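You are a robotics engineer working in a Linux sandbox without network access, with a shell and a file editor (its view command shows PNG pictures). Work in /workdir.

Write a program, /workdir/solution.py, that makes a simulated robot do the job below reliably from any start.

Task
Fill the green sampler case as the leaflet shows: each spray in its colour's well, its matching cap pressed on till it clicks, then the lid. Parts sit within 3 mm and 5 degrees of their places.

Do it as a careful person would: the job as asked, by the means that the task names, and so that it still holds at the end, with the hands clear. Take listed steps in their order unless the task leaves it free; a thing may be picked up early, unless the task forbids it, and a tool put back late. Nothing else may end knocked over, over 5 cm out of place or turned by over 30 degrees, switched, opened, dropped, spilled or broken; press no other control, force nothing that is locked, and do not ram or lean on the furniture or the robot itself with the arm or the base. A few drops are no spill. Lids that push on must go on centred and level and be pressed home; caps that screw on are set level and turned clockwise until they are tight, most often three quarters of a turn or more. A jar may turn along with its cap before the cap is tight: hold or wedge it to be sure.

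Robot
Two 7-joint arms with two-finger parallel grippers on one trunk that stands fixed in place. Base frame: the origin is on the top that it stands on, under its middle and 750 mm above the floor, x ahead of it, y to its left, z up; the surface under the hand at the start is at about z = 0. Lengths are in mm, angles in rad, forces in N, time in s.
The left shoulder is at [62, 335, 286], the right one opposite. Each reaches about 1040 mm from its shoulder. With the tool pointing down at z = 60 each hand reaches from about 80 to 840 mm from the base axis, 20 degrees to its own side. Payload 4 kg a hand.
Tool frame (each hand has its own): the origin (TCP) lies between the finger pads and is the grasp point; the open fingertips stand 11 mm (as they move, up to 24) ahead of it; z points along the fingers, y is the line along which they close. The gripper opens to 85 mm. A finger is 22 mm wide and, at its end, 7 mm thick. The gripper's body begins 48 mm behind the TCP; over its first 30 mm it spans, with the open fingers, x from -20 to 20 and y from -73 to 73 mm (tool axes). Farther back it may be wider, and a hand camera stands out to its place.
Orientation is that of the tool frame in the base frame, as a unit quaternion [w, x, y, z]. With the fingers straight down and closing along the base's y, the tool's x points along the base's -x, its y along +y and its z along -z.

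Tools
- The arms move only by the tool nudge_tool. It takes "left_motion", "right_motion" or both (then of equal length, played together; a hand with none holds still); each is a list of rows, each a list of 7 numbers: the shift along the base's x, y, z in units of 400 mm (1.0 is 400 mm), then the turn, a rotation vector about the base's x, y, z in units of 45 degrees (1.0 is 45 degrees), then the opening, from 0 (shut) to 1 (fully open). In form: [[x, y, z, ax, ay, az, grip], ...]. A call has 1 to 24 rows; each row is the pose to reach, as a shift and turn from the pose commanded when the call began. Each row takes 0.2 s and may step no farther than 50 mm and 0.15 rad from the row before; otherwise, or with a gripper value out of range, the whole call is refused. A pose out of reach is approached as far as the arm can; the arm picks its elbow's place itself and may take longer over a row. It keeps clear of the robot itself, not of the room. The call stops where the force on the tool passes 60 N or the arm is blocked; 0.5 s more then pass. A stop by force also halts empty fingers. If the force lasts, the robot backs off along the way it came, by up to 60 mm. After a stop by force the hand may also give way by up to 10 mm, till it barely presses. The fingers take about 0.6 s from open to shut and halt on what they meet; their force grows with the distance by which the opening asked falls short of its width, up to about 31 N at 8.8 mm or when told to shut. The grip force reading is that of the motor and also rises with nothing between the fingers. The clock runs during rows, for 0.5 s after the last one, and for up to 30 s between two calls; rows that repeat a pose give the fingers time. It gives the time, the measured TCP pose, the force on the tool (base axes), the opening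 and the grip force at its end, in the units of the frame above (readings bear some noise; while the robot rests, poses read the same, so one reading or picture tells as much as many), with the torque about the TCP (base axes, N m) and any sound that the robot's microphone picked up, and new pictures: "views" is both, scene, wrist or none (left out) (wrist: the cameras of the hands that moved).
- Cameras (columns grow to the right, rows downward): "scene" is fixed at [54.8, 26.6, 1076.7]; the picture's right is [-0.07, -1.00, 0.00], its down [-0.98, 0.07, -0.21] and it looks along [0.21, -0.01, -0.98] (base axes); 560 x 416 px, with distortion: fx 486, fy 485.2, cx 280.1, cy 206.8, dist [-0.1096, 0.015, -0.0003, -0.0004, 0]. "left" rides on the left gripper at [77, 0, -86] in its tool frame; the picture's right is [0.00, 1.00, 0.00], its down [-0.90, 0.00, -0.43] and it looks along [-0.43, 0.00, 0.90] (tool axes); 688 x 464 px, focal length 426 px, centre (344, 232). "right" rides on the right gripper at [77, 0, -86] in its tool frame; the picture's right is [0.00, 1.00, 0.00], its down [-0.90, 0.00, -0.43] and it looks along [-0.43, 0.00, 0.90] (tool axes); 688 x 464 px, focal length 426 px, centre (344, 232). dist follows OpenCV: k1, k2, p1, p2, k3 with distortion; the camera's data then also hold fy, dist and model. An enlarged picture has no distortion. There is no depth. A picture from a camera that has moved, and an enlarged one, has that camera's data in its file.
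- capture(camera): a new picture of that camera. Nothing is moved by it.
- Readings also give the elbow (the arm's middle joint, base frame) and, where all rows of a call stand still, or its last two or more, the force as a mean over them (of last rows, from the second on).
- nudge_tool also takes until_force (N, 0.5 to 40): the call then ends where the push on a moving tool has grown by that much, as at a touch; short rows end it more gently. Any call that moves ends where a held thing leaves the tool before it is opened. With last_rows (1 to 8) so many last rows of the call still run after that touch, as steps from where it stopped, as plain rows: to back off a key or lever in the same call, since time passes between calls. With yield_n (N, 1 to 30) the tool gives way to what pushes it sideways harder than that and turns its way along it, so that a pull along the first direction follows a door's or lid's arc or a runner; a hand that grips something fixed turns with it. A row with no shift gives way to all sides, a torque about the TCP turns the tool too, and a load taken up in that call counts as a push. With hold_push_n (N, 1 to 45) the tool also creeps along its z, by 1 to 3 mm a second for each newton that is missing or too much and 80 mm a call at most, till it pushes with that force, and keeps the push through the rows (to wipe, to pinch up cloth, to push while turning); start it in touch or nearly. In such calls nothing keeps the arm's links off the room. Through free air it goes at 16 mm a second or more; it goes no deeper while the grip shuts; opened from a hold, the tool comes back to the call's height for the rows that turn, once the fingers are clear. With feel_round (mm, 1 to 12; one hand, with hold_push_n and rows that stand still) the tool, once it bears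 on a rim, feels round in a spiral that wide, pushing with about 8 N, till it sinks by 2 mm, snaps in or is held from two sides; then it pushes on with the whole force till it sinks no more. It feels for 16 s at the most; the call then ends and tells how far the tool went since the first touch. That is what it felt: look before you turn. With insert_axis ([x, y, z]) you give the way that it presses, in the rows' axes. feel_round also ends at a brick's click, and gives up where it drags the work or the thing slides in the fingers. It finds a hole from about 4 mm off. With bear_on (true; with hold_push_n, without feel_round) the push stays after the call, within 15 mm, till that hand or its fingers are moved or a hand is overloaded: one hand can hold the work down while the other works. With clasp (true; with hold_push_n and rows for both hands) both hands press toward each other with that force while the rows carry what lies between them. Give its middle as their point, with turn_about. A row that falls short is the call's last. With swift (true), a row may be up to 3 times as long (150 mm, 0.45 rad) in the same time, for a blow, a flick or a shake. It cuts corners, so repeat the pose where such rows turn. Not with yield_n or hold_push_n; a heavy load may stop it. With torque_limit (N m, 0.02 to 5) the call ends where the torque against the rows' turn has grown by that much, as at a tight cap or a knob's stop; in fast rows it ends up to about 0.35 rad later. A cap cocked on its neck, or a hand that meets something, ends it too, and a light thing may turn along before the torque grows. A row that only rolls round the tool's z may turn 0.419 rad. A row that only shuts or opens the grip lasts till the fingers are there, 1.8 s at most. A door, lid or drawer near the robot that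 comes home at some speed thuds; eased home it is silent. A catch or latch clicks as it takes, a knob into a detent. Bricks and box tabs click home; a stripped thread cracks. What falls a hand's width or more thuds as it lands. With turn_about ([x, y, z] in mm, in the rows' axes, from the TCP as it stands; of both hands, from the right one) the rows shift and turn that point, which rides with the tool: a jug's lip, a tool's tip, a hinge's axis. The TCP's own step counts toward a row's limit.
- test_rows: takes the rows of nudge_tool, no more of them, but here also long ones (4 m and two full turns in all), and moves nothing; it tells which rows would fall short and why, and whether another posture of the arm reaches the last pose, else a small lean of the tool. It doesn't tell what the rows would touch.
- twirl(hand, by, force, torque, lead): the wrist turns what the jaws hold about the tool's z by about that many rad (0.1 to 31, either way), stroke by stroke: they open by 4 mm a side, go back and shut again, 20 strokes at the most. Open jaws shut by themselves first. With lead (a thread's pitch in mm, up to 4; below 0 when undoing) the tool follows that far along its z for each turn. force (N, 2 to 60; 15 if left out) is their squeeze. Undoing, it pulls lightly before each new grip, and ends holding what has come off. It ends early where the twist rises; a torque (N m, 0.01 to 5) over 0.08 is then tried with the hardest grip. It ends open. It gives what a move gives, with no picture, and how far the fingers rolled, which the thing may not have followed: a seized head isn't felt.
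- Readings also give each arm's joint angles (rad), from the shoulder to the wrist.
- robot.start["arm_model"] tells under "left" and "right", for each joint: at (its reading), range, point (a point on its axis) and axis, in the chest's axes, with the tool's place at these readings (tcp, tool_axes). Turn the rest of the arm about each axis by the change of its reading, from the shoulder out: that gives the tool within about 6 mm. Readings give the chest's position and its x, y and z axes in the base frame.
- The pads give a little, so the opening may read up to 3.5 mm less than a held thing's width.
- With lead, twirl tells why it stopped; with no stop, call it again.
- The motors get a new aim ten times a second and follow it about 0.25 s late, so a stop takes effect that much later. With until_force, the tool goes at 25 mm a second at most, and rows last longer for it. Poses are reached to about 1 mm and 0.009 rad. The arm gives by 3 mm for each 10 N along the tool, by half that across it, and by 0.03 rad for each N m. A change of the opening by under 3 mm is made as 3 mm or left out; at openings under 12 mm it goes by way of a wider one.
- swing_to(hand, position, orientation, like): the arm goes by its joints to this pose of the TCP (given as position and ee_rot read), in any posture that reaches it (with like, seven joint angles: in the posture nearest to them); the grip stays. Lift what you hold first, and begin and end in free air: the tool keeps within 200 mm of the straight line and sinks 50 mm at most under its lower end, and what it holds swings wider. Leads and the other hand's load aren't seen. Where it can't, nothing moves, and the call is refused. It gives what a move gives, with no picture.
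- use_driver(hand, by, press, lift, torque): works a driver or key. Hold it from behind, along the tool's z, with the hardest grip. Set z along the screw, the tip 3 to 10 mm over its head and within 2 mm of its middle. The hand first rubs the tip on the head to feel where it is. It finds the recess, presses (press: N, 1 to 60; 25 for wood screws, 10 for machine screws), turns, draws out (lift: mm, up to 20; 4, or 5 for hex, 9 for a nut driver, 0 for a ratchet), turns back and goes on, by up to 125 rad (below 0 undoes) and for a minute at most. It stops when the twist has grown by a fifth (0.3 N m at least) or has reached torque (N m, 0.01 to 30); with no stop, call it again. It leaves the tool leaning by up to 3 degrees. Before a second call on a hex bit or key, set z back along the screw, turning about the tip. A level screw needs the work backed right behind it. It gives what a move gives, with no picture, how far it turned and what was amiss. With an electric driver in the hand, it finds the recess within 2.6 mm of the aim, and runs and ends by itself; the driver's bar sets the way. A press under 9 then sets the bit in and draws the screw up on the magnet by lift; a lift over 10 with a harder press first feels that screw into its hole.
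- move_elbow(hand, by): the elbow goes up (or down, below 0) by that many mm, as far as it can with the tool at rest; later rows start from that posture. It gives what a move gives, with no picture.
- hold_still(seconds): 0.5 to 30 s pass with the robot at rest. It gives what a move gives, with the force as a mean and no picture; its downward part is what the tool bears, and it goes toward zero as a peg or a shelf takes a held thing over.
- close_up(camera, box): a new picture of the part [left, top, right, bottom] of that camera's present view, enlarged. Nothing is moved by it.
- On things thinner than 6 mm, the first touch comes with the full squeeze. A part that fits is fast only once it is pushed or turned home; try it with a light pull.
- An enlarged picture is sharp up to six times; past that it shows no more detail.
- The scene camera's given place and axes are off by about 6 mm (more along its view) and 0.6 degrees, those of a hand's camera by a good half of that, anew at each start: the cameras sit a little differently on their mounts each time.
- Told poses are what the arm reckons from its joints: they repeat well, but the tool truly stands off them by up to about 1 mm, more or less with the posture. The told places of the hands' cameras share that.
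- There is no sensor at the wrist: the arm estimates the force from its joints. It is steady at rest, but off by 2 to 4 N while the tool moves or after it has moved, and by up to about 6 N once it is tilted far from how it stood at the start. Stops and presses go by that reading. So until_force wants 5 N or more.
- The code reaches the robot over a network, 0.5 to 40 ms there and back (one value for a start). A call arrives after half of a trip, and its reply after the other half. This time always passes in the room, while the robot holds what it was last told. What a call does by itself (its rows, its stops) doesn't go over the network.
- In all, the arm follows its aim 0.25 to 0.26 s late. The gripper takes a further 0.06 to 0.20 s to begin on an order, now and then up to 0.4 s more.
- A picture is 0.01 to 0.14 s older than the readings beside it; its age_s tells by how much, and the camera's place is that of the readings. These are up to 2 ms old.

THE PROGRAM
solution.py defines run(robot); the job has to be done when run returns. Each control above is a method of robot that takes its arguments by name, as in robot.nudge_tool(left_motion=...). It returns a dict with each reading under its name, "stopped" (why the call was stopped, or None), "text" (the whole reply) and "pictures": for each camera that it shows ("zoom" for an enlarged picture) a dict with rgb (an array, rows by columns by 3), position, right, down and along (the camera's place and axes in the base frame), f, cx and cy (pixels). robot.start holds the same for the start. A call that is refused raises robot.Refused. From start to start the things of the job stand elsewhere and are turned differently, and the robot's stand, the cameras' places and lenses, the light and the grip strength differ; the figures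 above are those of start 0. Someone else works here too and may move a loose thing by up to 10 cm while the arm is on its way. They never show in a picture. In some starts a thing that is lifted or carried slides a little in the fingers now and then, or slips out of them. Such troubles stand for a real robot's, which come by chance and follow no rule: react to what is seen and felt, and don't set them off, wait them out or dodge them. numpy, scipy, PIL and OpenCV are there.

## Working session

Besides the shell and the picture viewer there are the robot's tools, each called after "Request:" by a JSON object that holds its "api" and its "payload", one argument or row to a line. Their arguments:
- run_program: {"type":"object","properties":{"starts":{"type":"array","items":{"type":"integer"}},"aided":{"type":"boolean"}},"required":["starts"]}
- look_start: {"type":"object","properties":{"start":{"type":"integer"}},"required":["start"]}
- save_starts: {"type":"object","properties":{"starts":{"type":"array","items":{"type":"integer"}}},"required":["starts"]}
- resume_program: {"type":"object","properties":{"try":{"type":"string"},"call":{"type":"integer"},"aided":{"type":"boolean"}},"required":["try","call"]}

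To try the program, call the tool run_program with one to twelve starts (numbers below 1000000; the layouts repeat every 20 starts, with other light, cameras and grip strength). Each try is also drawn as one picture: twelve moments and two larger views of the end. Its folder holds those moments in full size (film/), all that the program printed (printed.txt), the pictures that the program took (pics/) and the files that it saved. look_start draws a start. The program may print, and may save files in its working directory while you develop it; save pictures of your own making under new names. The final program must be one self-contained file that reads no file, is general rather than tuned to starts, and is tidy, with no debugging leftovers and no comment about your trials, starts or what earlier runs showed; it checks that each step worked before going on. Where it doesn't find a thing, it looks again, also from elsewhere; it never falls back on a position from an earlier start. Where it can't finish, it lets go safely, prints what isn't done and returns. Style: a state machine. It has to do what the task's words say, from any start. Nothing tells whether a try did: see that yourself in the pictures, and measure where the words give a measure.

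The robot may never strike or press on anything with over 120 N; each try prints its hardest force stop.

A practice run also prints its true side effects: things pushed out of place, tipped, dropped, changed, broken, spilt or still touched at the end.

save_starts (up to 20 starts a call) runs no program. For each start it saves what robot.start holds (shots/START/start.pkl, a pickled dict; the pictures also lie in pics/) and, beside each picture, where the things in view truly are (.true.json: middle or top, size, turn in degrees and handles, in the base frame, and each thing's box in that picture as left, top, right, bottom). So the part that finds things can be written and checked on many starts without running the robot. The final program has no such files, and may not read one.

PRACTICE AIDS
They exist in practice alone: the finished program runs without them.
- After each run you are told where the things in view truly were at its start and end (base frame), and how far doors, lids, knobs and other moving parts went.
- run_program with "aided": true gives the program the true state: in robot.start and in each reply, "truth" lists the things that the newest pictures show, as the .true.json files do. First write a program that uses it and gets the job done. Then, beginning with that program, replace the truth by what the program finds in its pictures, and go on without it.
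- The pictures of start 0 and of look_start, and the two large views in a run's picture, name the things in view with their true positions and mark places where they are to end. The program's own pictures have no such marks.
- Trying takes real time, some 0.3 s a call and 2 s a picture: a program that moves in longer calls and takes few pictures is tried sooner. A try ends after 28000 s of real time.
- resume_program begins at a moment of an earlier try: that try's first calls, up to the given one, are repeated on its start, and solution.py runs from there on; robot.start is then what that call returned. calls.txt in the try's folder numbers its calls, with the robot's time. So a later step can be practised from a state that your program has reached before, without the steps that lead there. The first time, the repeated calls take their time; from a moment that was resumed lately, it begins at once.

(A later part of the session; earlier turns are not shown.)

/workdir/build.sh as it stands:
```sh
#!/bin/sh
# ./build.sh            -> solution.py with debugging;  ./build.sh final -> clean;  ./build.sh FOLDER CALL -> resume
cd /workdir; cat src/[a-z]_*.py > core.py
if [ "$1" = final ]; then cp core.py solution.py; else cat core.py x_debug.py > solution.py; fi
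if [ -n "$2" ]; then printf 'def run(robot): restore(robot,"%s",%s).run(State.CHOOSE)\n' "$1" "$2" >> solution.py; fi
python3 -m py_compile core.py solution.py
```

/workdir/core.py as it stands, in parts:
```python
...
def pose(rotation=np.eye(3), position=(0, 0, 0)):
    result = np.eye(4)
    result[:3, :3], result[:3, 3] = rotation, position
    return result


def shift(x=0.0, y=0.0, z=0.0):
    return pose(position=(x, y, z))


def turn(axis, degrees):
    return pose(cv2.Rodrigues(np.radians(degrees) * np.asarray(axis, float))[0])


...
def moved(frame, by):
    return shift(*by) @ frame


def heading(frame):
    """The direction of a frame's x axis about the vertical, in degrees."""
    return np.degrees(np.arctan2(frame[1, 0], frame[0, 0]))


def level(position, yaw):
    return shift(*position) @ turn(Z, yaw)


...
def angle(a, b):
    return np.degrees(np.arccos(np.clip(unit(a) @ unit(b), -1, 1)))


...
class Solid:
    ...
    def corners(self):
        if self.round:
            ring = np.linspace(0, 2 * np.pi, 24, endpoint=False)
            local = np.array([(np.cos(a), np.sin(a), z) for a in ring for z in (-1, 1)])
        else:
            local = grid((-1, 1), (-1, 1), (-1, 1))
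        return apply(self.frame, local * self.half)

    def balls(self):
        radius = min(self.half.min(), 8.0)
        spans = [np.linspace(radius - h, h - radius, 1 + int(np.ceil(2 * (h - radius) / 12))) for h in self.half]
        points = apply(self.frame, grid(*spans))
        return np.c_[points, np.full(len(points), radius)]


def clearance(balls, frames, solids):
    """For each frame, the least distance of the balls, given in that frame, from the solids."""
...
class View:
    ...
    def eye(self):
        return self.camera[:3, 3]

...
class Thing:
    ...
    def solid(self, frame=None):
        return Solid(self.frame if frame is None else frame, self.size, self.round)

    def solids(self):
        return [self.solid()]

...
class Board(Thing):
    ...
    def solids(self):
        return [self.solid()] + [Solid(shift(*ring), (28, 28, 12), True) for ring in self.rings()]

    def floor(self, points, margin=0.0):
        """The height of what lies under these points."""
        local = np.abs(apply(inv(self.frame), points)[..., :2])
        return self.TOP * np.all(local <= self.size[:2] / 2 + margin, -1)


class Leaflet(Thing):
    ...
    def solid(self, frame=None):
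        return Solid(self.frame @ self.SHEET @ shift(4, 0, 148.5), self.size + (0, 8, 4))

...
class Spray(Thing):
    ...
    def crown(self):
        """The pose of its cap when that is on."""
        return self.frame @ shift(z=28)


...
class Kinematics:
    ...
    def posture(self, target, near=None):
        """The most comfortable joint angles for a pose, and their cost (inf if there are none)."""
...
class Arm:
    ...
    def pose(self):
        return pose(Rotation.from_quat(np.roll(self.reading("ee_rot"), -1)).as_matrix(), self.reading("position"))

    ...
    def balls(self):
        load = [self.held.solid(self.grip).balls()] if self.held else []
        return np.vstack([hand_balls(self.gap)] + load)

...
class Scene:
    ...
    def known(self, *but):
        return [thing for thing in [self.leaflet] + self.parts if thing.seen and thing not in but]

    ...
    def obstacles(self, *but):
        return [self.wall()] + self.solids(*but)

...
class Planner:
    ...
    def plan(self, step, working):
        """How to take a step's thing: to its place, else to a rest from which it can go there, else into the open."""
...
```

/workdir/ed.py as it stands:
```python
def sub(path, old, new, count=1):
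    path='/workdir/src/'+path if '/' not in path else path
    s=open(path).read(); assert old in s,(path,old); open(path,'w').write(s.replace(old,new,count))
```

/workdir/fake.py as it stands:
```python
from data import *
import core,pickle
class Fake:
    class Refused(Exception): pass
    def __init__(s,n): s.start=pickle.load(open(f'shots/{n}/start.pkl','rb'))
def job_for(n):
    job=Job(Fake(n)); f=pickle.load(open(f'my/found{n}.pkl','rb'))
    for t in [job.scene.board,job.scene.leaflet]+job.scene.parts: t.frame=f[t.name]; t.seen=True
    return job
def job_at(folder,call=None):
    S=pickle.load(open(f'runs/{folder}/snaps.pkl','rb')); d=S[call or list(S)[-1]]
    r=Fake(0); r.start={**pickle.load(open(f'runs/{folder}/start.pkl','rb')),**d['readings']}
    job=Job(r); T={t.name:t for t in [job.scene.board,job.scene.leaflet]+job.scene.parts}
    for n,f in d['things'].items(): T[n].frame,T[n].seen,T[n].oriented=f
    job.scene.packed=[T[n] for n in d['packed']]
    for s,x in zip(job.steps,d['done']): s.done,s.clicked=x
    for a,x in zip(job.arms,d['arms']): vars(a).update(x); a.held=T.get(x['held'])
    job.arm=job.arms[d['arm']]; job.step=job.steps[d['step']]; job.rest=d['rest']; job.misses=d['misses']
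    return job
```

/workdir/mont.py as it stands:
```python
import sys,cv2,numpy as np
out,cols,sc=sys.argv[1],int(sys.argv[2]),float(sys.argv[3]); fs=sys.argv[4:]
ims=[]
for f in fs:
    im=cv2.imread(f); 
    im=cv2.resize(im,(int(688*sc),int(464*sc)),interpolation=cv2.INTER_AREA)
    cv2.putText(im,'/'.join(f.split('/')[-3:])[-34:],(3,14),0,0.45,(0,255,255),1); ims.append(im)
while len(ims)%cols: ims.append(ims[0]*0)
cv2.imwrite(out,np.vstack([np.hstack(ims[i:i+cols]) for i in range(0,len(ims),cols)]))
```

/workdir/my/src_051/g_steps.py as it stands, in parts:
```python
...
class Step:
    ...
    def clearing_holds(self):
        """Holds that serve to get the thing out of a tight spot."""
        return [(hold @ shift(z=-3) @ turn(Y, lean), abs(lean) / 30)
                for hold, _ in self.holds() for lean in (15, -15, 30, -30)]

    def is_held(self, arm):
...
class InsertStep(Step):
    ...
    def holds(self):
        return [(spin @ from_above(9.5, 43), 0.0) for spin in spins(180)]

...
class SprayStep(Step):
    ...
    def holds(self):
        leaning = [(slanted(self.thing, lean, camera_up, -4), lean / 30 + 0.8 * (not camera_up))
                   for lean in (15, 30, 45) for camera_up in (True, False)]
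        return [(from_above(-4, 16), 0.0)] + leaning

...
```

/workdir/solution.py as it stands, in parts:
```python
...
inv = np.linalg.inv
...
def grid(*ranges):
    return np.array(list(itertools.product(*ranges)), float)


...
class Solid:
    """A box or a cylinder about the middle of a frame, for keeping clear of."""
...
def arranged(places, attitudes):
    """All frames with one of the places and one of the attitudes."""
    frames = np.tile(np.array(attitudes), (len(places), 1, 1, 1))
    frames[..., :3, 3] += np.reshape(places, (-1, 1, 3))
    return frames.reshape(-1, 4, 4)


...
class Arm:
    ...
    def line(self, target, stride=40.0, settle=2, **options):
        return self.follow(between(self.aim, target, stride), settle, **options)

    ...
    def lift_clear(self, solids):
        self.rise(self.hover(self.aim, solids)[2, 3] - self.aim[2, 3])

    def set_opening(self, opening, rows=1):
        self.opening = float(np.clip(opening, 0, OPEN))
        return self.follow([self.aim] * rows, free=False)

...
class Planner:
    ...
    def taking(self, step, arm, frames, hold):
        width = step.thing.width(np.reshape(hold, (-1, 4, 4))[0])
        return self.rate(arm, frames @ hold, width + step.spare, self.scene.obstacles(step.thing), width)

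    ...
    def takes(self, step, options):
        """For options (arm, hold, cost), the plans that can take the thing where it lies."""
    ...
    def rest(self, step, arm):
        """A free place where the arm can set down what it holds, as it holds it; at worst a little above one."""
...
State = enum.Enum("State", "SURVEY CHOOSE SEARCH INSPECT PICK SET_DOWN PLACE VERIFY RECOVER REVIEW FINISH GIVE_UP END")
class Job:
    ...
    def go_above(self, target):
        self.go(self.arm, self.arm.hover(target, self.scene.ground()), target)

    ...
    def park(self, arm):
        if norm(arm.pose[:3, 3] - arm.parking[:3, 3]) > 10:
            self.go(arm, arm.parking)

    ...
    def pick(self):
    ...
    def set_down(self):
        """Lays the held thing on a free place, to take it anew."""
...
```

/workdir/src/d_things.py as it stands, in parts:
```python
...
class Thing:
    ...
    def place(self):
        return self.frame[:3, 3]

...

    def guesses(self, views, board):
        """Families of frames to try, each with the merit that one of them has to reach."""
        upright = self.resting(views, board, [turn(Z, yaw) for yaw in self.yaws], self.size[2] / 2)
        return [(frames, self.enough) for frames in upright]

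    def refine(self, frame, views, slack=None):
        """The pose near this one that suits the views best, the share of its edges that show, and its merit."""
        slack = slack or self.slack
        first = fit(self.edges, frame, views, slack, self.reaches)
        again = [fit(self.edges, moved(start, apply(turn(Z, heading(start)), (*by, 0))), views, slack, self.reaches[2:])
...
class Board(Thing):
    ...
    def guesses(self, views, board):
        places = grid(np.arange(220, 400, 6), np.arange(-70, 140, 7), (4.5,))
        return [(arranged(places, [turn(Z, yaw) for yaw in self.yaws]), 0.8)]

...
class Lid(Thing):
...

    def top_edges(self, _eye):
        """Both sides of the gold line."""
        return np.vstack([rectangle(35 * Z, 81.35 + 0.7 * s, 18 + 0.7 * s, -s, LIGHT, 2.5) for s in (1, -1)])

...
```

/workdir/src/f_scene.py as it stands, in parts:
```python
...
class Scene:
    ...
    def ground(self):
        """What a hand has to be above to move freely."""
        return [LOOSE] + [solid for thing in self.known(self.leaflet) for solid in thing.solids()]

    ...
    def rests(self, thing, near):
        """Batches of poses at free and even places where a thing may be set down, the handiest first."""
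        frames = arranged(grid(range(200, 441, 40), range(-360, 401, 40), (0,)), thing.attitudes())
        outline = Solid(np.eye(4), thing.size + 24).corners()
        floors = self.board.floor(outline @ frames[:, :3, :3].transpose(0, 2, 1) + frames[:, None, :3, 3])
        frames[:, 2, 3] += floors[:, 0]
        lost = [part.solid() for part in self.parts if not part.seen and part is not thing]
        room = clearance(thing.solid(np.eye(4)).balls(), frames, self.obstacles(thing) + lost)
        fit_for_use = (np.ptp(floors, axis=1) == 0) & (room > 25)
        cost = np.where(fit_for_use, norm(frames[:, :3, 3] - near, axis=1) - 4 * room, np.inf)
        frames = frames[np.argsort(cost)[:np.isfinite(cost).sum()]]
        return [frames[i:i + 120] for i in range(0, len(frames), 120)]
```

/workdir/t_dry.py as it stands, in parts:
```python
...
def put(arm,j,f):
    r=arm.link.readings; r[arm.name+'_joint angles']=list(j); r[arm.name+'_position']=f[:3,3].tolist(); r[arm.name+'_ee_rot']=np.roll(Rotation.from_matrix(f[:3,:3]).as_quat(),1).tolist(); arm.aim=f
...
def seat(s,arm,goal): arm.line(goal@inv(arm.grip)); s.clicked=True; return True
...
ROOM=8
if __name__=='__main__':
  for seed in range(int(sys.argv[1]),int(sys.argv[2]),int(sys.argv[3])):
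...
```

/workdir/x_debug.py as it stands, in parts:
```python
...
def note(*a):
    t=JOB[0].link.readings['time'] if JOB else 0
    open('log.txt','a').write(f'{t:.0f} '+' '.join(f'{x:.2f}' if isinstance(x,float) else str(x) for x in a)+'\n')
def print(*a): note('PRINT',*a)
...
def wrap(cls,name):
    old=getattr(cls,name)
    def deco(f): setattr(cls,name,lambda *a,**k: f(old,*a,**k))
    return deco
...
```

View /workdir/runs/056_start142/film.png

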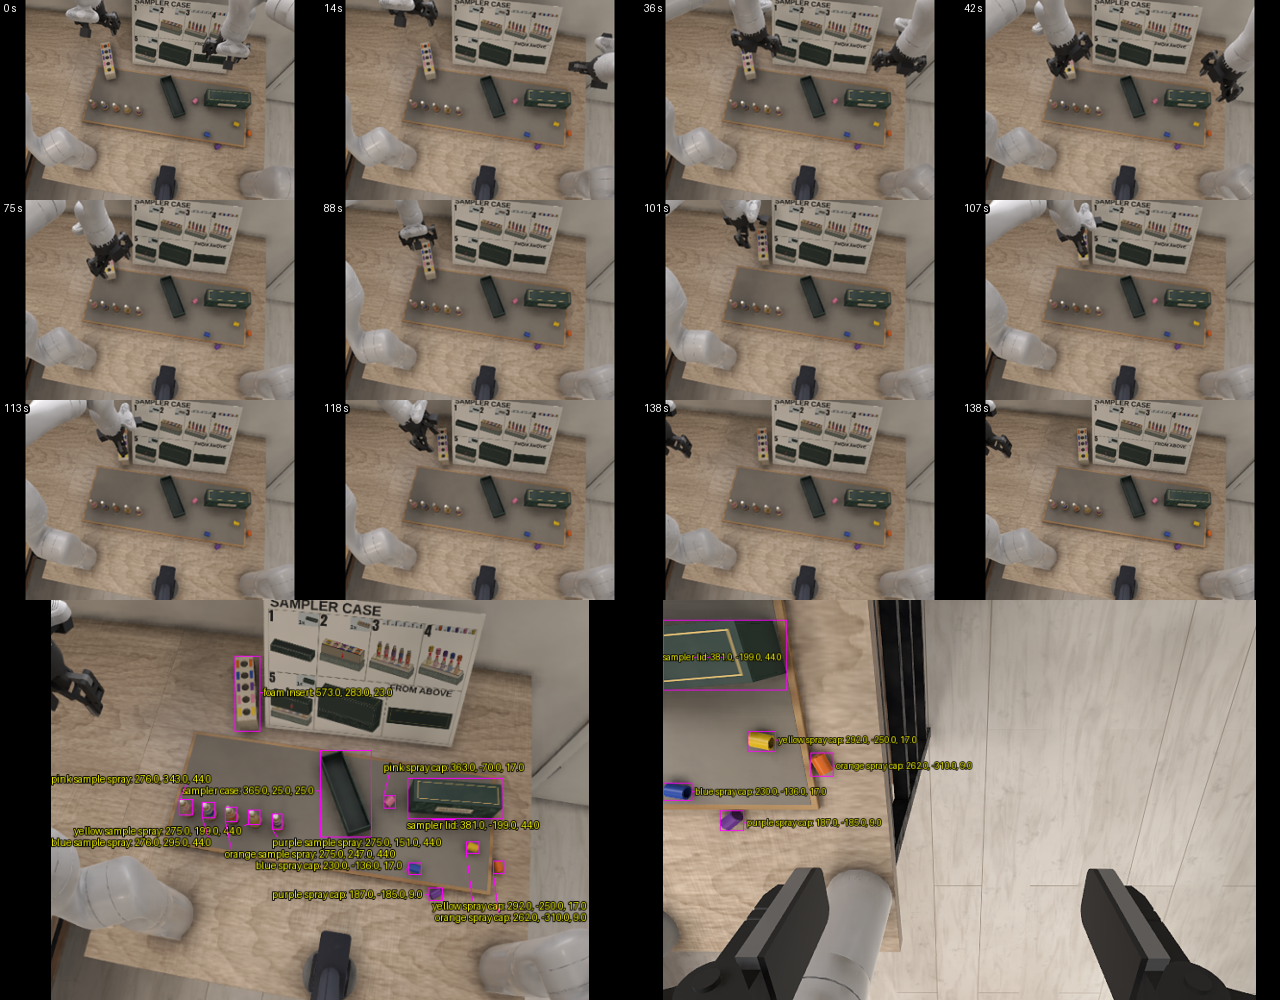

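```bash
cd /workdir && cat > t_moved.py <<'E'
import sys
from t_dry import *
def shoved(seed,what):
    r=np.random.default_rng(seed); n=int(r.choice([s for s in range(20) if s!=10])); job=job_for(n); sc=job.scene
    k={'insert':0,'lid':11,'cap':6+r.integers(5)}[what]; job.step=step=job.steps[k]; t=step.thing
    if k>0:
        sc.insert.frame=level(sc.case.place+10*Z,heading(sc.case.frame)+180*r.integers(2))
        for i,s in enumerate(sc.sprays):
            s.frame=sc.insert.seat(i)
            if 6+i<k: sc.caps[i].frame=s.crown()
    f0=t.frame; obs=sc.obstacles(t)[1:]; B=t.solid(np.eye(4)).balls()
    while True:
        a=r.uniform(0,7); p=f0[:3,3]+r.uniform(60,100)*np.array([np.cos(a),np.sin(a),0])
        fl=sc.board.floor(p); h=t.size[2]/2 if not t.round or abs(f0[2,2])>.7 else 8.5
        f=level(p*(1,1,0)+(fl+h)*Z,heading(f0)+r.uniform(-20,20)) if not t.round else moved(turn(Z,r.uniform(-20,20))@pose(f0[:3,:3]),p*(1,1,0)+(fl+h)*Z)
        fls=sc.board.floor(t.solid(f).corners())
        if not t.round: f=moved(f,(fls.max()-fl)*Z)
        elif fls.max()>fl: continue
        if clearance(B,f,obs)[0]>8 and t.solid(f).corners()[:,1].min()>-400: break
    t.frame=f; t.oriented=True
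    for a in job.arms: put(a,a.model.posture(a.parking)[0],a.parking)
    return n,job,t
if __name__=='__main__':
  what=sys.argv[1]; seeds=[int(a) for a in sys.argv[2].split(',') if a] if ',' in sys.argv[2] else range(*map(int,sys.argv[2:5]))
  for seed in seeds:
    n,job,t=shoved(seed,what); t0=time.time()
    near=min((clearance(t.solid(np.eye(4)).balls(),t.frame,o.solids())[0],o.name) for o in job.scene.known(t))
    try: p=job.planner.plan(job.step,job.arm); res='direct' if p.rest is None else f'rest {p.hold[:3,3]} lean {angle(-p.hold[:3,2],Z):.0f}'
    except Trouble as e: res='FAIL'
    print(seed,n,res,t.place,f'{heading(t.frame):.0f} near {near[1]} {near[0]:.0f} {time.time()-t0:.0f}s',flush=True)
E
(timeout 560 python3 t_moved.py insert 0 400 1 > /tmp/mi.txt 2>&1 &) ; timeout 560 python3 t_moved.py lid 0 400 1 > /tmp/ml.txt 2>&1; sleep 15; for f in /tmp/mi.txt /tmp/ml.txt; do awk '{print $3}' $f | sort | uniq -c | tr '\n' ' '; echo; grep FAIL $f | awk '{print $(NF-2)}' | sort | uniq -c | tr '\n' ' '; echo; grep FAIL $f | head -8; done
```

```text
      2 FAIL     386 direct      12 rest 
      1 leaflet       1 spray 
191 2 FAIL [533. 290.  32.] 18 near leaflet 26 0s
350 6 FAIL [325. 321.  32.] 106 near pink spray 29 0s
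      6 FAIL     386 direct       8 rest 
      6 leaflet 
0 17 FAIL [ 538. -203.   44.] 178 near leaflet 13 0s
33 17 FAIL [ 550. -215.   44.] 169 near leaflet 17 0s
80 18 FAIL [ 571. -194.   35.] -180 near leaflet 14 0s
194 18 FAIL [ 578. -193.   35.] -178 near leaflet 15 0s
225 17 FAIL [ 555. -216.   35.] 175 near leaflet 22 0s
360 17 FAIL [ 565. -221.   35.] 164 near leaflet 13 0s
```

```bash
cd /workdir && python3 - <<'E'
from ed import sub
sub('g_steps.py','''        """Holds that serve to get the thing out of a tight spot."""
        return [(hold @ shift(z=-3) @ turn(Y, lean), abs(lean) / 30)
                for hold, _ in self.holds() for lean in (15, -15, 30, -30)]
''','''        """Holds that serve to get the thing out of a tight spot: leaning, or nearer to one of its ends."""
        return [(shift(x) @ hold @ shift(z=-3) @ turn(Y, lean), abs(lean) / 30 + abs(x) / 30)
                for hold, _ in self.holds() for x in (0, 35, -35, 68, -68) for lean in (0, 15, -15, 30, -30, 45, -45)]
''')
E
./build.sh; python3 t_moved.py insert 191,350; python3 t_moved.py lid 0,33,80,194,225,360
(timeout 500 python3 t_moved.py insert 400 1400 1 > /tmp/mi.txt 2>&1 &) ; timeout 500 python3 t_moved.py lid 400 1400 1 > /tmp/ml.txt 2>&1; sleep 15; for f in /tmp/mi.txt /tmp/ml.txt; do awk '{print $3}' $f | sort | uniq -c | tr '\n' ' '; echo; grep FAIL $f | head -8; done
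```

```text
191 2 rest [-35.   0.  35.] lean 0 [533. 290.  32.] 18 near leaflet 26 1s
350 6 rest [-35.   0.  35.] lean 0 [325. 321.  32.] 106 near pink spray 29 1s
0 17 rest [35. -0. 35.] lean 0 [ 538. -203.   44.] 178 near leaflet 13 2s
33 17 rest [68.  0. 35.] lean 0 [ 550. -215.   44.] 169 near leaflet 17 2s
80 18 rest [35.  0. 35.] lean 0 [ 571. -194.   35.] -180 near leaflet 14 2s
194 18 rest [35.  0. 35.] lean 0 [ 578. -193.   35.] -178 near leaflet 15 2s
225 17 rest [68.  0. 35.] lean 0 [ 555. -216.   35.] 175 near leaflet 22 2s
360 17 rest [68.  0. 35.] lean 0 [ 565. -221.   35.] 164 near leaflet 13 2s
    971 direct      29 rest 
    988 direct      12 rest 
```

```bash
cd /workdir && (timeout 400 python3 t_moved.py cap 0 600 2 > /tmp/mi.txt 2>&1 &) ; timeout 400 python3 t_moved.py cap 1 600 2 > /tmp/ml.txt 2>&1; sleep 5; cat /tmp/mi.txt /tmp/ml.txt > /tmp/mc.txt; awk '{print $3}' /tmp/mc.txt | sort | uniq -c | tr '\n' ' '; echo; grep FAIL /tmp/mc.txt | head -12
cat > x_end.py <<'E'

FORCED=[]
def by_end(job,step,x,lean):
    job.step=step
    holds=[(shift(s*x)@h@shift(z=-3)@turn(Y,l),0) for h,_ in step.holds() for s in (1,-1) for l in {lean,-lean}]
    plans=job.planner.takes(step,[(a,h,c) for a in job.arms for h,c in holds])
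    np.random.default_rng(int(job.link.readings['time']*100)).shuffle(order:=np.arange(len(plans)))
    for plan in [plans[i] for i in order]:
        for rests in job.scene.rests(step.thing,step.thing.place):
            c=job.planner.taking(step,plan.arm,rests,plan.hold)
            if np.isfinite(c.min()):
                best=plan._replace(rest=rests[np.argmin(c)]); job.planner.plan=lambda *a: best
                note('FORCED',step.thing.name,plan.hold[:3,3],plan.hold[:3,2]*10,plan.hold[:3,0]*10)
                try: job.pick(); job.set_down()
                finally: del job.planner.plan; job.troubles=0
                return
TODO=[(11,68,0),(0,68,0),(11,68,30),(0,68,30),(11,35,45),(0,35,15)]
@wrap(Job,'choose')
def _(old,self):
    if self.arm.held or not self.step.thing.seen or not TODO and not self.steps[0].done: return old(self)
    if not TODO: return State.END
    k,x,lean=TODO.pop(0); by_end(self,self.steps[k],x,lean); return State.CHOOSE
E
./build.sh; cat x_end.py >> solution.py; python3 -m py_compile solution.py
```

```text
    305 direct     295 rest 
```

Request:
{"api": "run_program", "payload": {
  "starts": [142,17]
}}

```text
start 142: the program ran to its end; ended at 399 s after 197 calls; force stops 0; side effects: none; picture: runs/057_start142/film.png
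truly, at the start (base frame, mm): sampler case middle [365.0, 25.0, 25.0], turned 28.0 degrees; foam insert middle [486.0, 332.0, 30.0], turned 23.0 degrees; sampler lid middle [381.0, -199.0, 44.0], turned 95.0 degrees; yellow sample spray middle [275.0, 199.0, 44.0], turned -90.0 degrees; pink sample spray middle [276.0, 343.0, 44.0], turned -90.0 degrees; purple sample spray middle [275.0, 151.0, 44.0], turned -90.0 degrees; blue sample spray middle [276.0, 295.0, 44.0], turned -90.0 degrees; orange sample spray middle [275.0, 247.0, 44.0], turned -90.0 degrees; yellow spray cap middle [290.0, -250.0, 18.0], turned -98.0 degrees; pink spray cap middle [362.0, -72.0, 18.0], turned 134.0 degrees; purple spray cap middle [187.0, -185.0, 9.0], turned -159.0 degrees; blue spray cap middle [228.0, -136.0, 18.0], turned -94.0 degrees; orange spray cap middle [262.0, -310.0, 9.0], turned -158.0 degrees; sampler leaflet middle [606.0, 20.0, 133.0], turned -88.0 degrees; sampler kit board middle [333.0, 43.0, 11.0], turned -90.0 degrees
truly, at the end (base frame, mm): sampler case middle [368.0, 27.0, 25.0], turned 28.0 degrees; foam insert middle [368.0, 27.0, 35.0], turned 28.0 degrees; sampler lid middle [400.0, 282.0, 44.0], turned 90.0 degrees; yellow sample spray middle [312.0, -2.0, 67.0], turned -16.0 degrees; pink sample spray middle [276.0, 343.0, 44.0], turned -90.0 degrees; purple sample spray middle [275.0, 151.0, 44.0], turned -90.0 degrees; blue sample spray middle [275.0, 295.0, 44.0], turned -90.0 degrees; orange sample spray middle [275.0, 247.0, 44.0], turned -90.0 degrees; yellow spray cap middle [292.0, -250.0, 17.0], turned -13.0 degrees; pink spray cap middle [363.0, -70.0, 17.0], turned 56.0 degrees; purple spray cap middle [187.0, -185.0, 9.0],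 turned -159.0 degrees; blue spray cap middle [230.0, -136.0, 17.0], turned -10.0 degrees; orange spray cap middle [262.0, -310.0, 9.0], turned -158.0 degrees; sampler kit board middle [333.0, 43.0, 11.0], turned -90.0 degrees; sampler leaflet middle [606.0, 20.0, 133.0], turned -88.0 degrees

start 17: the program ran to its end; ended at 408 s after 220 calls; force stops 0; side effects: none; picture: runs/057_start17/film.png
truly, at the start (base frame, mm): sampler case middle [286.0, 78.0, 25.0], turned -24.0 degrees; foam insert middle [457.0, 355.0, 32.0], turned -141.0 degrees; sampler lid middle [480.0, -220.0, 43.0], turned -15.0 degrees; yellow sample spray middle [274.0, 206.0, 44.0], turned -90.0 degrees; pink sample spray middle [274.0, 350.0, 44.0], turned -90.0 degrees; purple sample spray middle [274.0, 158.0, 44.0], turned -90.0 degrees; blue sample spray middle [274.0, 302.0, 44.0], turned -90.0 degrees; orange sample spray middle [274.0, 254.0, 44.0], turned -90.0 degrees; yellow spray cap middle [363.0, -107.0, 18.0], turned 107.0 degrees; pink spray cap middle [447.0, -346.0, 9.0], turned -27.0 degrees; purple spray cap middle [204.0, 192.0, 18.0], turned -148.0 degrees; blue spray cap middle [291.0, -311.0, 9.0], turned 173.0 degrees; orange spray cap middle [325.0, -207.0, 18.0], turned -72.0 degrees; sampler leaflet middle [594.0, 53.0, 133.0], turned -88.0 degrees; sampler kit board middle [331.0, 50.0, 11.0], turned -90.0 degrees
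truly, at the end (base frame, mm): sampler case middle [281.0, 80.0, 25.0], turned -24.0 degrees; foam insert middle [281.0, 80.0, 35.0], turned 156.0 degrees; sampler lid middle [198.0, 403.0, 39.0], turned 52.0 degrees; yellow sample spray middle [339.0, 54.0, 67.0], turned 129.0 degrees; pink sample spray middle [273.0, 350.0, 44.0], turned -90.0 degrees; purple sample spray middle [274.0, 158.0, 44.0], turned -90.0 degrees; blue sample spray middle [273.0, 302.0, 44.0], turned -90.0 degrees; orange sample spray middle [273.0, 254.0, 44.0], turned -90.0 degrees; yellow spray cap middle [365.0, -106.0, 17.0], turned 34.0 degrees; pink spray cap middle [447.0, -346.0, 9.0], turned -27.0 degrees; purple spray cap middle [205.0, 190.0, 17.0], turned -63.0 degrees; blue spray cap middle [291.0, -311.0, 9.0], turned 173.0 degrees; orange spray cap middle [327.0, -207.0, 17.0], turned -1.0 degrees; sampler kit board middle [331.0, 50.0, 11.0], turned -90.0 degrees; sampler leaflet middle [594.0, 53.0, 133.0], turned -88.0 degrees
```

```bash
cd /workdir && for s in 142 17; do echo == $s; grep -v -E "PICK|SET_DOWN|PLACE|VERIFY|spray" runs/057_start$s/log.txt | cut -c1-125 | head -52; done
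```

```text
== 142
0 SURVEY insert #0
42 FORCED lid [68.  -0.  35.3] [ -0.   0. -10.] [10. -0. -0.]
83   see lid 1.00 1.34 [ 0.3 -0.3  0.1  0.4  0.1 -0.1]  k000
86   see lid 1.00 1.57 [ 0.1 -0.  -0.5  0.1 -0.   0. ]  k001
91   grip 1.00 188 [-0.1 -0.1 -0.4  0.1  0.1  0.1] 49.10  k002
94   grip 0.97 188 [ 0.  -0.  -0.1  0.  -0.  -0. ] 49.10  k003
103   see lid 1.00 1.34 [ 0.8  1.1 -1.1  0.1 -0.1 -0.1]  k004
103 FORCED insert [-68.    0.   34.9] [  0.   0. -10.] [-10.   0.  -0.]
118   see insert 1.00 1.39 [-0.4  0.1  0.4  0.9  0.5 -0.1]  k005
122   see insert 1.00 1.30 [ 0.1 -0.1  0.5  0.1 -0.1  0. ]  k006
128   grip 0.87 109 [ 0.2  0.1 -0.3  0.1 -0.1 -0.1] 27.90  k007
134   grip 0.96 109 [-0.2 -0.1  0.1  0.  -0.1  0. ] 27.90  k008
140   felt 6 h -4.86
143   see insert 1.00 1.40 [-2.5  5.3  6.  -6.3 -0.  -2.5]  k009
143 FORCED lid [68.  -0.  35.3] [ 5.  -0.  -8.7] [ 8.7 -0.   5. ]
148   see lid 1.00 1.46 [-0.5 -0.8  1.8 -1.6  0.8  0. ]  k010
152   see lid 0.94 1.29 [ 0.5  1.1 -1.6  1.7 -0.7 -0. ]  k011
158   grip 1.00 126 [-0.2 -0.1  0.4 -0.2  0.   0. ] 49.10  k012
174   grip 1.00 126 [ 0.  -0.   0.2 -0.1  0.2 -0. ] 49.10  k013
183   see lid 1.00 1.46 [-0.9  1.3  0.4  1.5  0.9  0.2]  k014
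183 FORCED insert [-68.   -0.   34.9] [ 5.  -0.  -8.7] [ 8.7 -0.   5. ]
193   see insert 0.98 1.38 [-0.3  0.1  0.1 -0.5 -0.   0. ]  k015
197   see insert 0.99 1.37 [ 0.2  0.   0.   0.1 -0.2  0. ]  k016
201   grip 0.99 207 [ 0.3  0.2 -0.   0.1 -0.   0.3] 27.90  k017
222   grip 0.94 209 [-0.1 -0.1 -0.   0.1 -0.1 -0. ] 27.90  k018
229   felt 6 h -9.43
231   see insert 0.98 1.39 [ -4.8   2.1   4.2 -10.7 -16.4  -6.8]  k019
231 FORCED lid [35.   0.  35.3] [-7.1  0.  -7.1] [-7.1  0.   7.1]
247   see lid 0.98 1.37 [ 0.4 -0.2 -1.2 -1.7 -0.7 -0. ]  k020
251   see lid 0.99 1.32 [ 0.1  0.1  0.2  0.  -0.2  0. ]  k021
258   grip 1.00 367 [ 0.2  0.   0.6 -0.1 -0.1 -0.1] 49.10  k022
264 REFUSED swing_to was refused: it found no way there; nothing moved [0.57, 0.27, -0.78, 2.06, -1.65, -0.92, 0.82] [-0.26, 
276   grip 0.96 387 [-10.1  -0.1   4.3   0.1  -7.4  -0.1] 49.10  k023
287   see lid 1.00 1.36 [ 0.2  1.7 -0.9  0.3  0.   0.2]  k024
287   plan left lean 45 1.56 rest [ 320. -120.   32.] [0. 0. 1.] cpu 1
295   see insert 0.97 1.35 [ 0.2 -0.6 -0.   0.   0.1 -0.1]  k025
300   see insert 0.90 1.18 [-0.   0.5  0.1  0.   0.1 -0. ]  k026
305   grip 0.97 123 [-0.6  0.1  0.7 -0.5 -0.1  0.3] 28.30  k027
316   grip 0.98 189 [ 1.1 -0.1  2.3  0.3 -3.3 -0.1] 27.90  k028
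328   see insert 1.00 1.39 [ 0.3 -0.3 -0.9  0.  -0.1 -0. ]  k029
328   plan left lean 0 0.46  cpu 0
331   see insert 1.00 1.41 [-0.3  0.5 -0.1 -0.1 -0.1  0. ]  k030
336   see insert 0.99 1.38 [-0.1  0.   0.4  0.1  0.2 -0. ]  k031
341   grip 0.99 230 [-0.3 -0.1 -0.3  0.1  0.2  0. ] 27.60  k032
347   see case 1.00 1.50 [ 0.3 -0.1 -0.4  0.  -0.  -0. ]  k033 k034
352   grip 0.98 230 [-0.  -0.  -0.   0.1 -0.   0. ] 27.60  k035
360   felt 9 h 0.61
360   seat True [ 2.7 -0.4  0.6  0.1  0.1  0. ] [ 0.4 -0.2 -0.2]
360   grip 0.97 230 [-0. -0.  0.  0. -0. -0.] 27.60  k036
362   see insert 0.99 1.40 [ 0.1  0.4 -0.7  0.1 -0.3  0.1]  k037
362   plan left lean 15 0.95  cpu 2
380   grip 0.97 158 [ 0.1 -0.1  0.  -0.3 -0.2  0.2] 16.00  k040
== 17
0 SURVEY insert #0
43 FORCED lid [68.   0.  35.3] [  0.   0. -10.] [-10.   0.  -0.]
84   see lid 1.00 1.35 [-0.3  0.1  1.   0.4 -0.4 -0.1]  k000
87   see lid 1.00 1.53 [-0.1  0.3  0.2  0.   0.1  0. ]  k001
94   grip 1.00 264 [-0.1  0.3  0.9  0.1 -0.   0.3] 49.60  k002
98   grip 0.98 263 [ 0.1 -0.   0.   0.1 -0.1 -0. ] 49.60  k003
107   see lid 0.98 1.26 [-1.2 -1.  -1.4 -0.1 -0.4 -0.1]  k004
107 FORCED insert [-68.   -0.   34.9] [ -0.   0. -10.] [10. -0. -0.]
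112   see insert 0.98 1.34 [-0.7  0.2  0.3  1.6  1.3  0.1]  k005
116   see insert 0.99 1.35 [-0.1 -0.2  0.5 -0.2  0.1 -0. ]  k006
122   grip 0.96 166 [-0.1 -0.1  0.2 -0.2  0.8 -0.1] 28.80  k007
126   grip 0.99 166 [ 0.   0.   0.  -0.   0.1  0. ] 28.80  k008
135   see insert 1.00 1.36 [-0.9 -0.2 -1.4  0.1  0.1 -0.4]  k009
135 FORCED lid [-68.    0.   35.3] [ 5.   0.  -8.7] [-8.7  0.  -5. ]
140   see lid 0.90 1.39 [-0.   1.2  0.4  0.2  0.5  0. ]  k010
144   see lid 0.87 1.28 [ 0.2 -0.5 -0.1 -0.2 -0.  -0. ]  k011
149   grip 0.86 375 [-0.5  0.   0.1  0.2  0.2 -0.3] 49.60  k012
159   grip 0.80 382 [-0.8  0.1  0.3 -0.3 -0.2  0.2] 49.60  k013
167   felt 6 h -32.30
169   UNSEEN lid 0.27 0.63 [ 0.6  1.3  3.9 -0.6 -2.  -7.7]  k014
169 PRINT Trouble: the lid is not where it was.
169 RECOVER lid #78
172   plan left lean 0 0.14  cpu 0
175   see insert 1.00 1.41 [ 0.   0.8  0.3 -0.3  0.  -0. ]  k015
179   see insert 1.00 1.39 [-0.1  0.1  0.2  0.2 -0.   0. ]  k016
184   grip 0.99 231 [-0.5 -0.  -0.1 -0.1  0.1 -0. ] 28.80  k017
192   see case 0.97 1.46 [ 0.3  0.2 -0.5 -0.   0.1 -0.1]  k018 k019
197   grip 1.00 231 [ 0.  0. -0. -0.  0.  0.] 28.80  k020
205   felt 9 h 0.21
205   seat True [ 2.6  0.2  0.2  0.3  0.  -0. ] [-0.1 -3.6  1.7]
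205   grip 0.98 231 [-0.   0.  -0.1  0.  -0.1 -0. ] 28.80  k021
208   see insert 1.00 1.41 [-0.6  0.5 -0.4  0.3  0.2 -0.1]  k022
208 FORCED insert [-68.    0.   34.9] [-5.   0.  -8.7] [-8.7  0.   5. ]
212   see insert 1.00 1.30 [-0.2  0.2  1.2  0.5  1.   0. ]  k023
216   see insert 0.99 1.15 [ 0.6 -0.5 -0.9 -0.8 -1.4  0.1]  k024
222   grip 0.98 62 [ 0.8 -0.2  1.6 -0.2  2.3  0.1] 28.80  k025
228   grip 0.93 61 [ 0.5  0.2 -1.3  0.1 -0.6 -0.1] 28.80  k026
235   felt 6 h 0.02
238   see insert 1.00 1.30 [-0.8  2.3 -0.4  1.4  0.2 -0.2]  k027
238 FORCED lid [35.  -0.  35.3] [ 7.1 -0.  -7.1] [ 7.1 -0.   7.1]
245   UNSEEN lid 0.15 0.53 [-4.2  1.7  0.9 -2.1  3.1 -2.9]  k028
245 PRINT Trouble: the lid is not where it was.
245 RECOVER lid #124
248   plan left lean 0 0.14  cpu 0
251   see insert 1.00 1.41 [ 0.3 -0.3 -0.4 -1.2 -0.1  0. ]  k029
255   see insert 1.00 1.39 [ 0.2 -0.2 -0.  -0.2 -0.   0. ]  k030
260   grip 0.99 231 [-0.1 -0.  -0.2  0.   0.2  0. ] 28.80  k031
269   see case 0.99 1.40 [-3.7  2.  -0.4  0.   0.  -0.1]  k032 k033
274   grip 1.00 231 [ 0. -0. -0.  0. -0. -0.] 28.80  k034
282   felt 9 h 0.76
282   seat True [ 3.3 -0.2  0.8 -0.1  0.1  0.3] [-1.3 -0.3  2.5]
282   grip 0.99 230 [ 0. -0. -0. -0.  0. -0.] 28.80  k035
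```

```bash
cd /workdir && python3 mont.py /tmp/m.png 3 0.5 runs/057_start142/k009*.jpg runs/057_start142/k019*.jpg runs/057_start17/k014*.jpg
```

```text
(no output)
```

View /tmp/m.png

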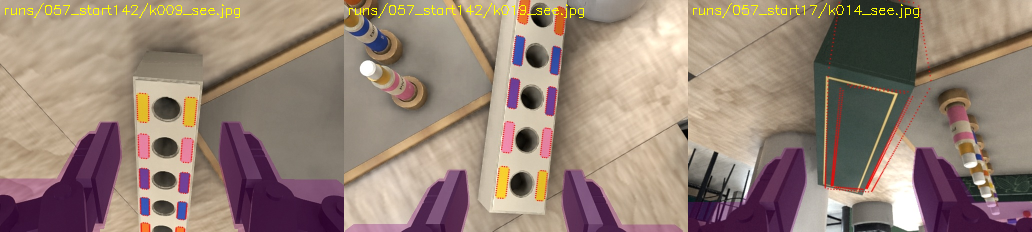

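```bash
cd /workdir && python3 - <<'E'
from ed import sub
sub('f_scene.py','''        outline = Solid(np.eye(4), thing.size + 24).corners()
''','''        outline = grid(np.linspace(-1, 1, 9), (-1, 0, 1), np.linspace(-1, 1, 5)) * (thing.size / 2 + 12)
''')
sub('d_things.py','''    def top_edges(self, _eye):
''','''    def guesses(self, views, board):
        """It stands level, or leans with one side on the edge of the board."""
        spots = self.spots(views, 40)
        spots = spots[board.floor(spots, 40) > board.floor(spots)] + 40 * Z
        leaning = arranged(spots, [turn(Z, yaw) @ turn(X, roll) for yaw in self.yaws for roll in (-15, 15)])
        return super().guesses(views, board) + [(leaning, self.enough)]

    def top_edges(self, _eye):
''')
E
grep -n "def peaks" -A14 src/*.py; grep -n "def arranged" -A8 src/*.py
cat > x_edge.py <<'E'

def plant(job,step,d):
    job.step=step; b=job.scene.board.frame; t=step.thing; best=None
    ways=[b@shift(x,s*(132.5+d),4.5+t.size[2]/2)@turn(Z,a) for x in range(-250,251,25) for s in (1,-1) for a in (0,180)]
    ways+=[b@shift(s*(340+d),y,4.5+t.size[2]/2)@turn(Z,a) for y in (-40,0,40) for s in (-1,) for a in (90,-90)]
    ways=np.array(ways); ways=ways[clearance(t.solid(np.eye(4)).balls(),ways,job.scene.obstacles(t))>30]
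    for plan in job.planner.takes(step,[(a,h,c) for a in job.arms for h,c in step.holds()]):
        c=job.planner.taking(step,plan.arm,ways,plan.hold)
        if np.isfinite(c.min()) and (best is None or c.min()<best[0]): best=c.min(),plan._replace(rest=ways[np.argmin(c)])
    if not best: return note('NO PLANT')
    job.planner.plan=lambda *a: best[1]; sp=step.spare
    try:
        job.pick(); rest=job.rest; arm=job.arm; job.go_above(rest@inv(arm.grip)); arm.line(rest@inv(arm.grip),10); arm.set_opening(85,3); arm.held=None; job.rest=None
        t.frame=rest; t.seen=True; arm.lift_clear(job.scene.ground()); job.park(arm); note('PLANTED',t.name,t.place)
    finally: del job.planner.plan
TODO=[11,0]
@wrap(Job,'choose')
def _(old,self):
    if TODO and not self.arm.held:
        k=TODO.pop(0); plant(self,self.steps[k],4+int(abs(self.scene.case.place[0]))%3*6)
        if not TODO:
            for s in self.steps[1:11]: s.done=True
        return State.CHOOSE
    return old(self)
E
./build.sh; cat x_edge.py >> solution.py; python3 -m py_compile solution.py
```

```text
src/c_fit.py:247:def peaks(frames, scores, apart, count):
src/c_fit.py-248-    """The best frames that lie apart from each other."""
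src/c_fit.py-249-    chosen = []
src/c_fit.py-250-    while len(chosen) < count and len(scores) and scores.max() > 0:
src/c_fit.py-251-        best = frames[np.argmax(scores)]
src/c_fit.py-252-        chosen.append(best)
src/c_fit.py-253-        scores = np.where(norm(frames[:, :3, 3] - best[:3, 3], axis=1) < apart, 0, scores)
src/c_fit.py-254-    return chosen
src/c_fit.py-255-
src/c_fit.py-256-
src/c_fit.py-257-def arranged(places, attitudes):
src/c_fit.py-258-    """All frames with one of the places and one of the attitudes."""
src/c_fit.py-259-    frames = np.tile(np.array(attitudes), (len(places), 1, 1, 1))
src/c_fit.py-260-    frames[..., :3, 3] += np.reshape(places, (-1, 1, 3))
src/c_fit.py-261-    return frames.reshape(-1, 4, 4)
src/c_fit.py:257:def arranged(places, attitudes):
src/c_fit.py-258-    """All frames with one of the places and one of the attitudes."""
src/c_fit.py-259-    frames = np.tile(np.array(attitudes), (len(places), 1, 1, 1))
src/c_fit.py-260-    frames[..., :3, 3] += np.reshape(places, (-1, 1, 3))
src/c_fit.py-261-    return frames.reshape(-1, 4, 4)
```

Request:
{"api": "run_program", "payload": {
  "starts": [0,3,13,15]
}}

```text
start 0: the program ran to its end; ended at 258 s after 116 calls; force stops 0; side effects: none; picture: runs/058_start0/film.png
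truly, at the start (base frame, mm): sampler case middle [284.0, 73.0, 25.0], turned -162.0 degrees; foam insert middle [469.0, 359.0, 32.0], turned -129.0 degrees; sampler lid middle [417.0, -188.0, 44.0], turned -90.0 degrees; yellow sample spray middle [275.0, 202.0, 44.0], turned -90.0 degrees; pink sample spray middle [274.0, 346.0, 44.0], turned -90.0 degrees; purple sample spray middle [275.0, 154.0, 44.0], turned -90.0 degrees; blue sample spray middle [274.0, 298.0, 44.0], turned -90.0 degrees; orange sample spray middle [275.0, 250.0, 44.0], turned -90.0 degrees; yellow spray cap middle [361.0, -80.0, 18.0], turned -169.0 degrees; pink spray cap middle [226.0, -283.0, 18.0], turned 167.0 degrees; purple spray cap middle [175.0, -137.0, 8.0], turned -166.0 degrees; blue spray cap middle [364.0, -289.0, 18.0], turned -174.0 degrees; orange spray cap middle [177.0, -55.0, 9.0], turned 172.0 degrees; sampler leaflet middle [622.0, 0.0, 133.0], turned -87.0 degrees; sampler kit board middle [333.0, 46.0, 11.0], turned -90.0 degrees
truly, at the end (base frame, mm): sampler case middle [283.0, 76.0, 25.0], turned -162.0 degrees; foam insert middle [283.0, 77.0, 35.0], turned -162.0 degrees; sampler lid middle [284.0, 77.0, 76.0], turned 18.0 degrees; yellow sample spray middle [275.0, 202.0, 44.0], turned -90.0 degrees; pink sample spray middle [274.0, 346.0, 44.0], turned -90.0 degrees; purple sample spray middle [275.0, 154.0, 44.0], turned -90.0 degrees; blue sample spray middle [274.0, 298.0, 44.0], turned -90.0 degrees; orange sample spray middle [275.0, 250.0, 44.0], turned -90.0 degrees; yellow spray cap middle [359.0, -80.0, 17.0], turned -170.0 degrees; pink spray cap middle [224.0, -282.0, 17.0], turned 168.0 degrees; purple spray cap middle [175.0, -137.0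, 8.0], turned -166.0 degrees; blue spray cap middle [362.0, -289.0, 17.0], turned -174.0 degrees; orange spray cap middle [177.0, -55.0, 9.0], turned 172.0 degrees

start 3: the program ran to its end; ended at 504 s after 225 calls; force stops 0; side effects: none; picture: runs/058_start3/film.png
truly, at the start (base frame, mm): sampler case middle [298.0, -45.0, 25.0], turned -134.0 degrees; foam insert middle [398.0, 310.0, 32.0], turned -67.0 degrees; sampler lid middle [364.0, -235.0, 44.0], turned -90.0 degrees; yellow sample spray middle [223.0, 156.0, 44.0], turned -90.0 degrees; pink sample spray middle [223.0, 300.0, 44.0], turned -90.0 degrees; purple sample spray middle [223.0, 108.0, 44.0], turned -90.0 degrees; blue sample spray middle [223.0, 252.0, 44.0], turned -90.0 degrees; orange sample spray middle [223.0, 204.0, 44.0], turned -90.0 degrees; pink spray cap middle [428.0, -292.0, 9.0], turned -79.0 degrees; orange spray cap middle [283.0, -212.0, 18.0], turned -60.0 degrees; sampler leaflet middle [572.0, -37.0, 133.0], turned -94.0 degrees; sampler kit board middle [281.0, 0.0, 11.0], turned -90.0 degrees
truly, at the end (base frame, mm): sampler case middle [298.0, -45.0, 25.0], turned -134.0 degrees; foam insert middle [458.0, 251.0, 21.0], turned -90.0 degrees; sampler lid middle [134.0, 75.0, 41.0], turned 90.0 degrees; yellow sample spray middle [223.0, 156.0, 44.0], turned -90.0 degrees; pink sample spray middle [223.0, 300.0, 44.0], turned -90.0 degrees; purple sample spray middle [223.0, 108.0, 44.0], turned -90.0 degrees; blue sample spray middle [223.0, 252.0, 44.0], turned -90.0 degrees; orange sample spray middle [223.0, 204.0, 44.0], turned -90.0 degrees; yellow spray cap middle [132.0, -182.0, 9.0], turned -61.0 degrees; pink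 spray cap middle [428.0, -292.0, 9.0], turned -79.0 degrees; purple spray cap middle [232.0, -281.0, 17.0], turned 13.0 degrees; blue spray cap middle [148.0, -364.0, 9.0], turned 62.0 degrees; orange spray cap middle [285.0, -211.0, 17.0], turned 29.0 degrees

start 13: the program ran to its end; ended at 216 s after 96 calls; force stops 0; side effects: none; picture: runs/058_start13/film.png
truly, at the start (base frame, mm): sampler case middle [368.0, 20.0, 25.0], turned 177.0 degrees; foam insert middle [397.0, 360.0, 32.0], turned -116.0 degrees; sampler lid middle [415.0, -188.0, 44.0], turned -88.0 degrees; yellow sample spray middle [262.0, 199.0, 44.0], turned -88.0 degrees; pink sample spray middle [257.0, 343.0, 44.0], turned -88.0 degrees; purple sample spray middle [264.0, 151.0, 44.0], turned -88.0 degrees; blue sample spray middle [259.0, 295.0, 44.0], turned -88.0 degrees; orange sample spray middle [261.0, 247.0, 44.0], turned -88.0 degrees; yellow spray cap middle [324.0, -246.0, 18.0], turned -54.0 degrees; purple spray cap middle [224.0, 173.0, 18.0], turned -60.0 degrees; blue spray cap middle [345.0, -150.0, 18.0], turned -131.0 degrees; orange spray cap middle [223.0, -240.0, 18.0], turned 12.0 degrees; sampler leaflet middle [600.0, 107.0, 133.0], turned -93.0 degrees; sampler kit board middle [325.0, 45.0, 11.0], turned -88.0 degrees
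truly, at the end (base frame, mm): sampler case middle [370.0, 16.0, 25.0], turned 177.0 degrees; foam insert middle [369.0, 15.0, 35.0], turned -3.0 degrees; sampler lid middle [369.0, 16.0, 76.0], turned 177.0 degrees; yellow sample spray middle [262.0, 199.0, 44.0], turned -88.0 degrees; pink sample spray middle [257.0, 343.0, 44.0], turned -88.0 degrees; purple sample spray middle [264.0, 151.0, 44.0], turned -88.0 degrees; blue sample spray middle [259.0, 295.0, 44.0], turned -88.0 degrees; orange sample spray middle [261.0, 247.0, 44.0], turned -88.0 degrees; yellow spray cap middle [325.0, -244.0, 17.0], turned 35.0 degrees; pink spray cap middle [278.0, -309.0, 9.0], turned -13.0 degrees; purple spray cap middle [226.0, 174.0, 17.0], turned 29.0 degrees; blue spray cap middle [347.0, -151.0, 17.0], turned -41.0 degrees; orange spray cap middle [224.0, -242.0, 17.0], turned -78.0 degrees

start 15: the program crashed; ended at 41 s after 20 calls; force stops 0; side effects: none; picture: runs/058_start15/film.png
truly, at the start (base frame, mm): sampler case middle [223.0, 21.0, 25.0], turned 136.0 degrees; foam insert middle [351.0, 231.0, 32.0], turned 94.0 degrees; sampler lid middle [364.0, -205.0, 44.0], turned -91.0 degrees; yellow sample spray middle [229.0, 188.0, 44.0], turned -91.0 degrees; pink sample spray middle [231.0, 332.0, 44.0], turned -91.0 degrees; purple sample spray middle [229.0, 140.0, 44.0], turned -91.0 degrees; blue sample spray middle [231.0, 284.0, 44.0], turned -91.0 degrees; orange sample spray middle [230.0, 236.0, 44.0], turned -91.0 degrees; yellow spray cap middle [214.0, -168.0, 18.0], turned 20.0 degrees; pink spray cap middle [299.0, -303.0, 18.0], turned 17.0 degrees; purple spray cap middle [257.0, -111.0, 18.0], turned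 6.0 degrees; blue spray cap middle [173.0, -117.0, 18.0], turned -108.0 degrees; orange spray cap middle [125.0, -277.0, 11.0], turned 161.0 degrees; sampler leaflet middle [548.0, -16.0, 133.0], turned -90.0 degrees; sampler kit board middle [285.0, 31.0, 11.0], turned -91.0 degrees
truly, at the end (base frame, mm): sampler case middle [223.0, 21.0, 25.0], turned 136.0 degrees; foam insert middle [351.0, 231.0, 32.0], turned 94.0 degrees; sampler lid middle [364.0, -205.0, 44.0], turned -91.0 degrees; yellow sample spray middle [229.0, 188.0, 44.0], turned -91.0 degrees; pink sample spray middle [231.0, 332.0, 44.0], turned -91.0 degrees; purple sample spray middle [229.0, 140.0, 44.0], turned -91.0 degrees; blue sample spray middle [231.0, 284.0, 44.0], turned -91.0 degrees; orange sample spray middle [230.0, 236.0, 44.0], turned -91.0 degrees; yellow spray cap middle [214.0, -168.0, 18.0], turned 20.0 degrees; pink spray cap middle [299.0, -303.0, 18.0], turned 17.0 degrees; purple spray cap middle [257.0, -111.0, 18.0], turned 6.0 degrees; blue spray cap middle [173.0, -117.0, 18.0], turned -108.0 degrees; orange spray cap middle [125.0, -277.0, 11.0], turned 161.0 degrees; sampler kit board middle [285.0, 31.0, 11.0], turned -91.0 degrees; sampler leaflet middle [548.0, -16.0, 133.0], turned -90.0 degrees
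Traceback (most recent call last):
  File "solution.py", line 2077, in run
    Job(robot).run()
    ~~~~~~~~~~~~~~^^
  File "solution.py", line 1754, in run
    state = getattr(self, state.name.lower())()
  File "solution.py", line 2108, in <lambda>
    def deco(f): setattr(cls,name,lambda *a,**k: f(old,*a,**k))
                                                 ~^^^^^^^^^^^^
  File "solution.py", line 2210, in _
    k=TODO.pop(0); plant(self,self.steps[k],4+int(abs(self.scene.case.place[0]))%3*6)
                   ~~~~~^^^^^^^^^^^^^^^^^^^^^^^^^^^^^^^^^^^^^^^^^^^^^^^^^^^^^^^^^^^^^
  File "solution.py", line 2199, in plant
    if np.isfinite(c.min()) and (best is None or c.min()<best[0]): best=c.min(),plan._replace(rest=ways[np.argmin(c)])
                   ~~~~~^^
ValueError: zero-size array to reduction operation minimum which has no identity
```

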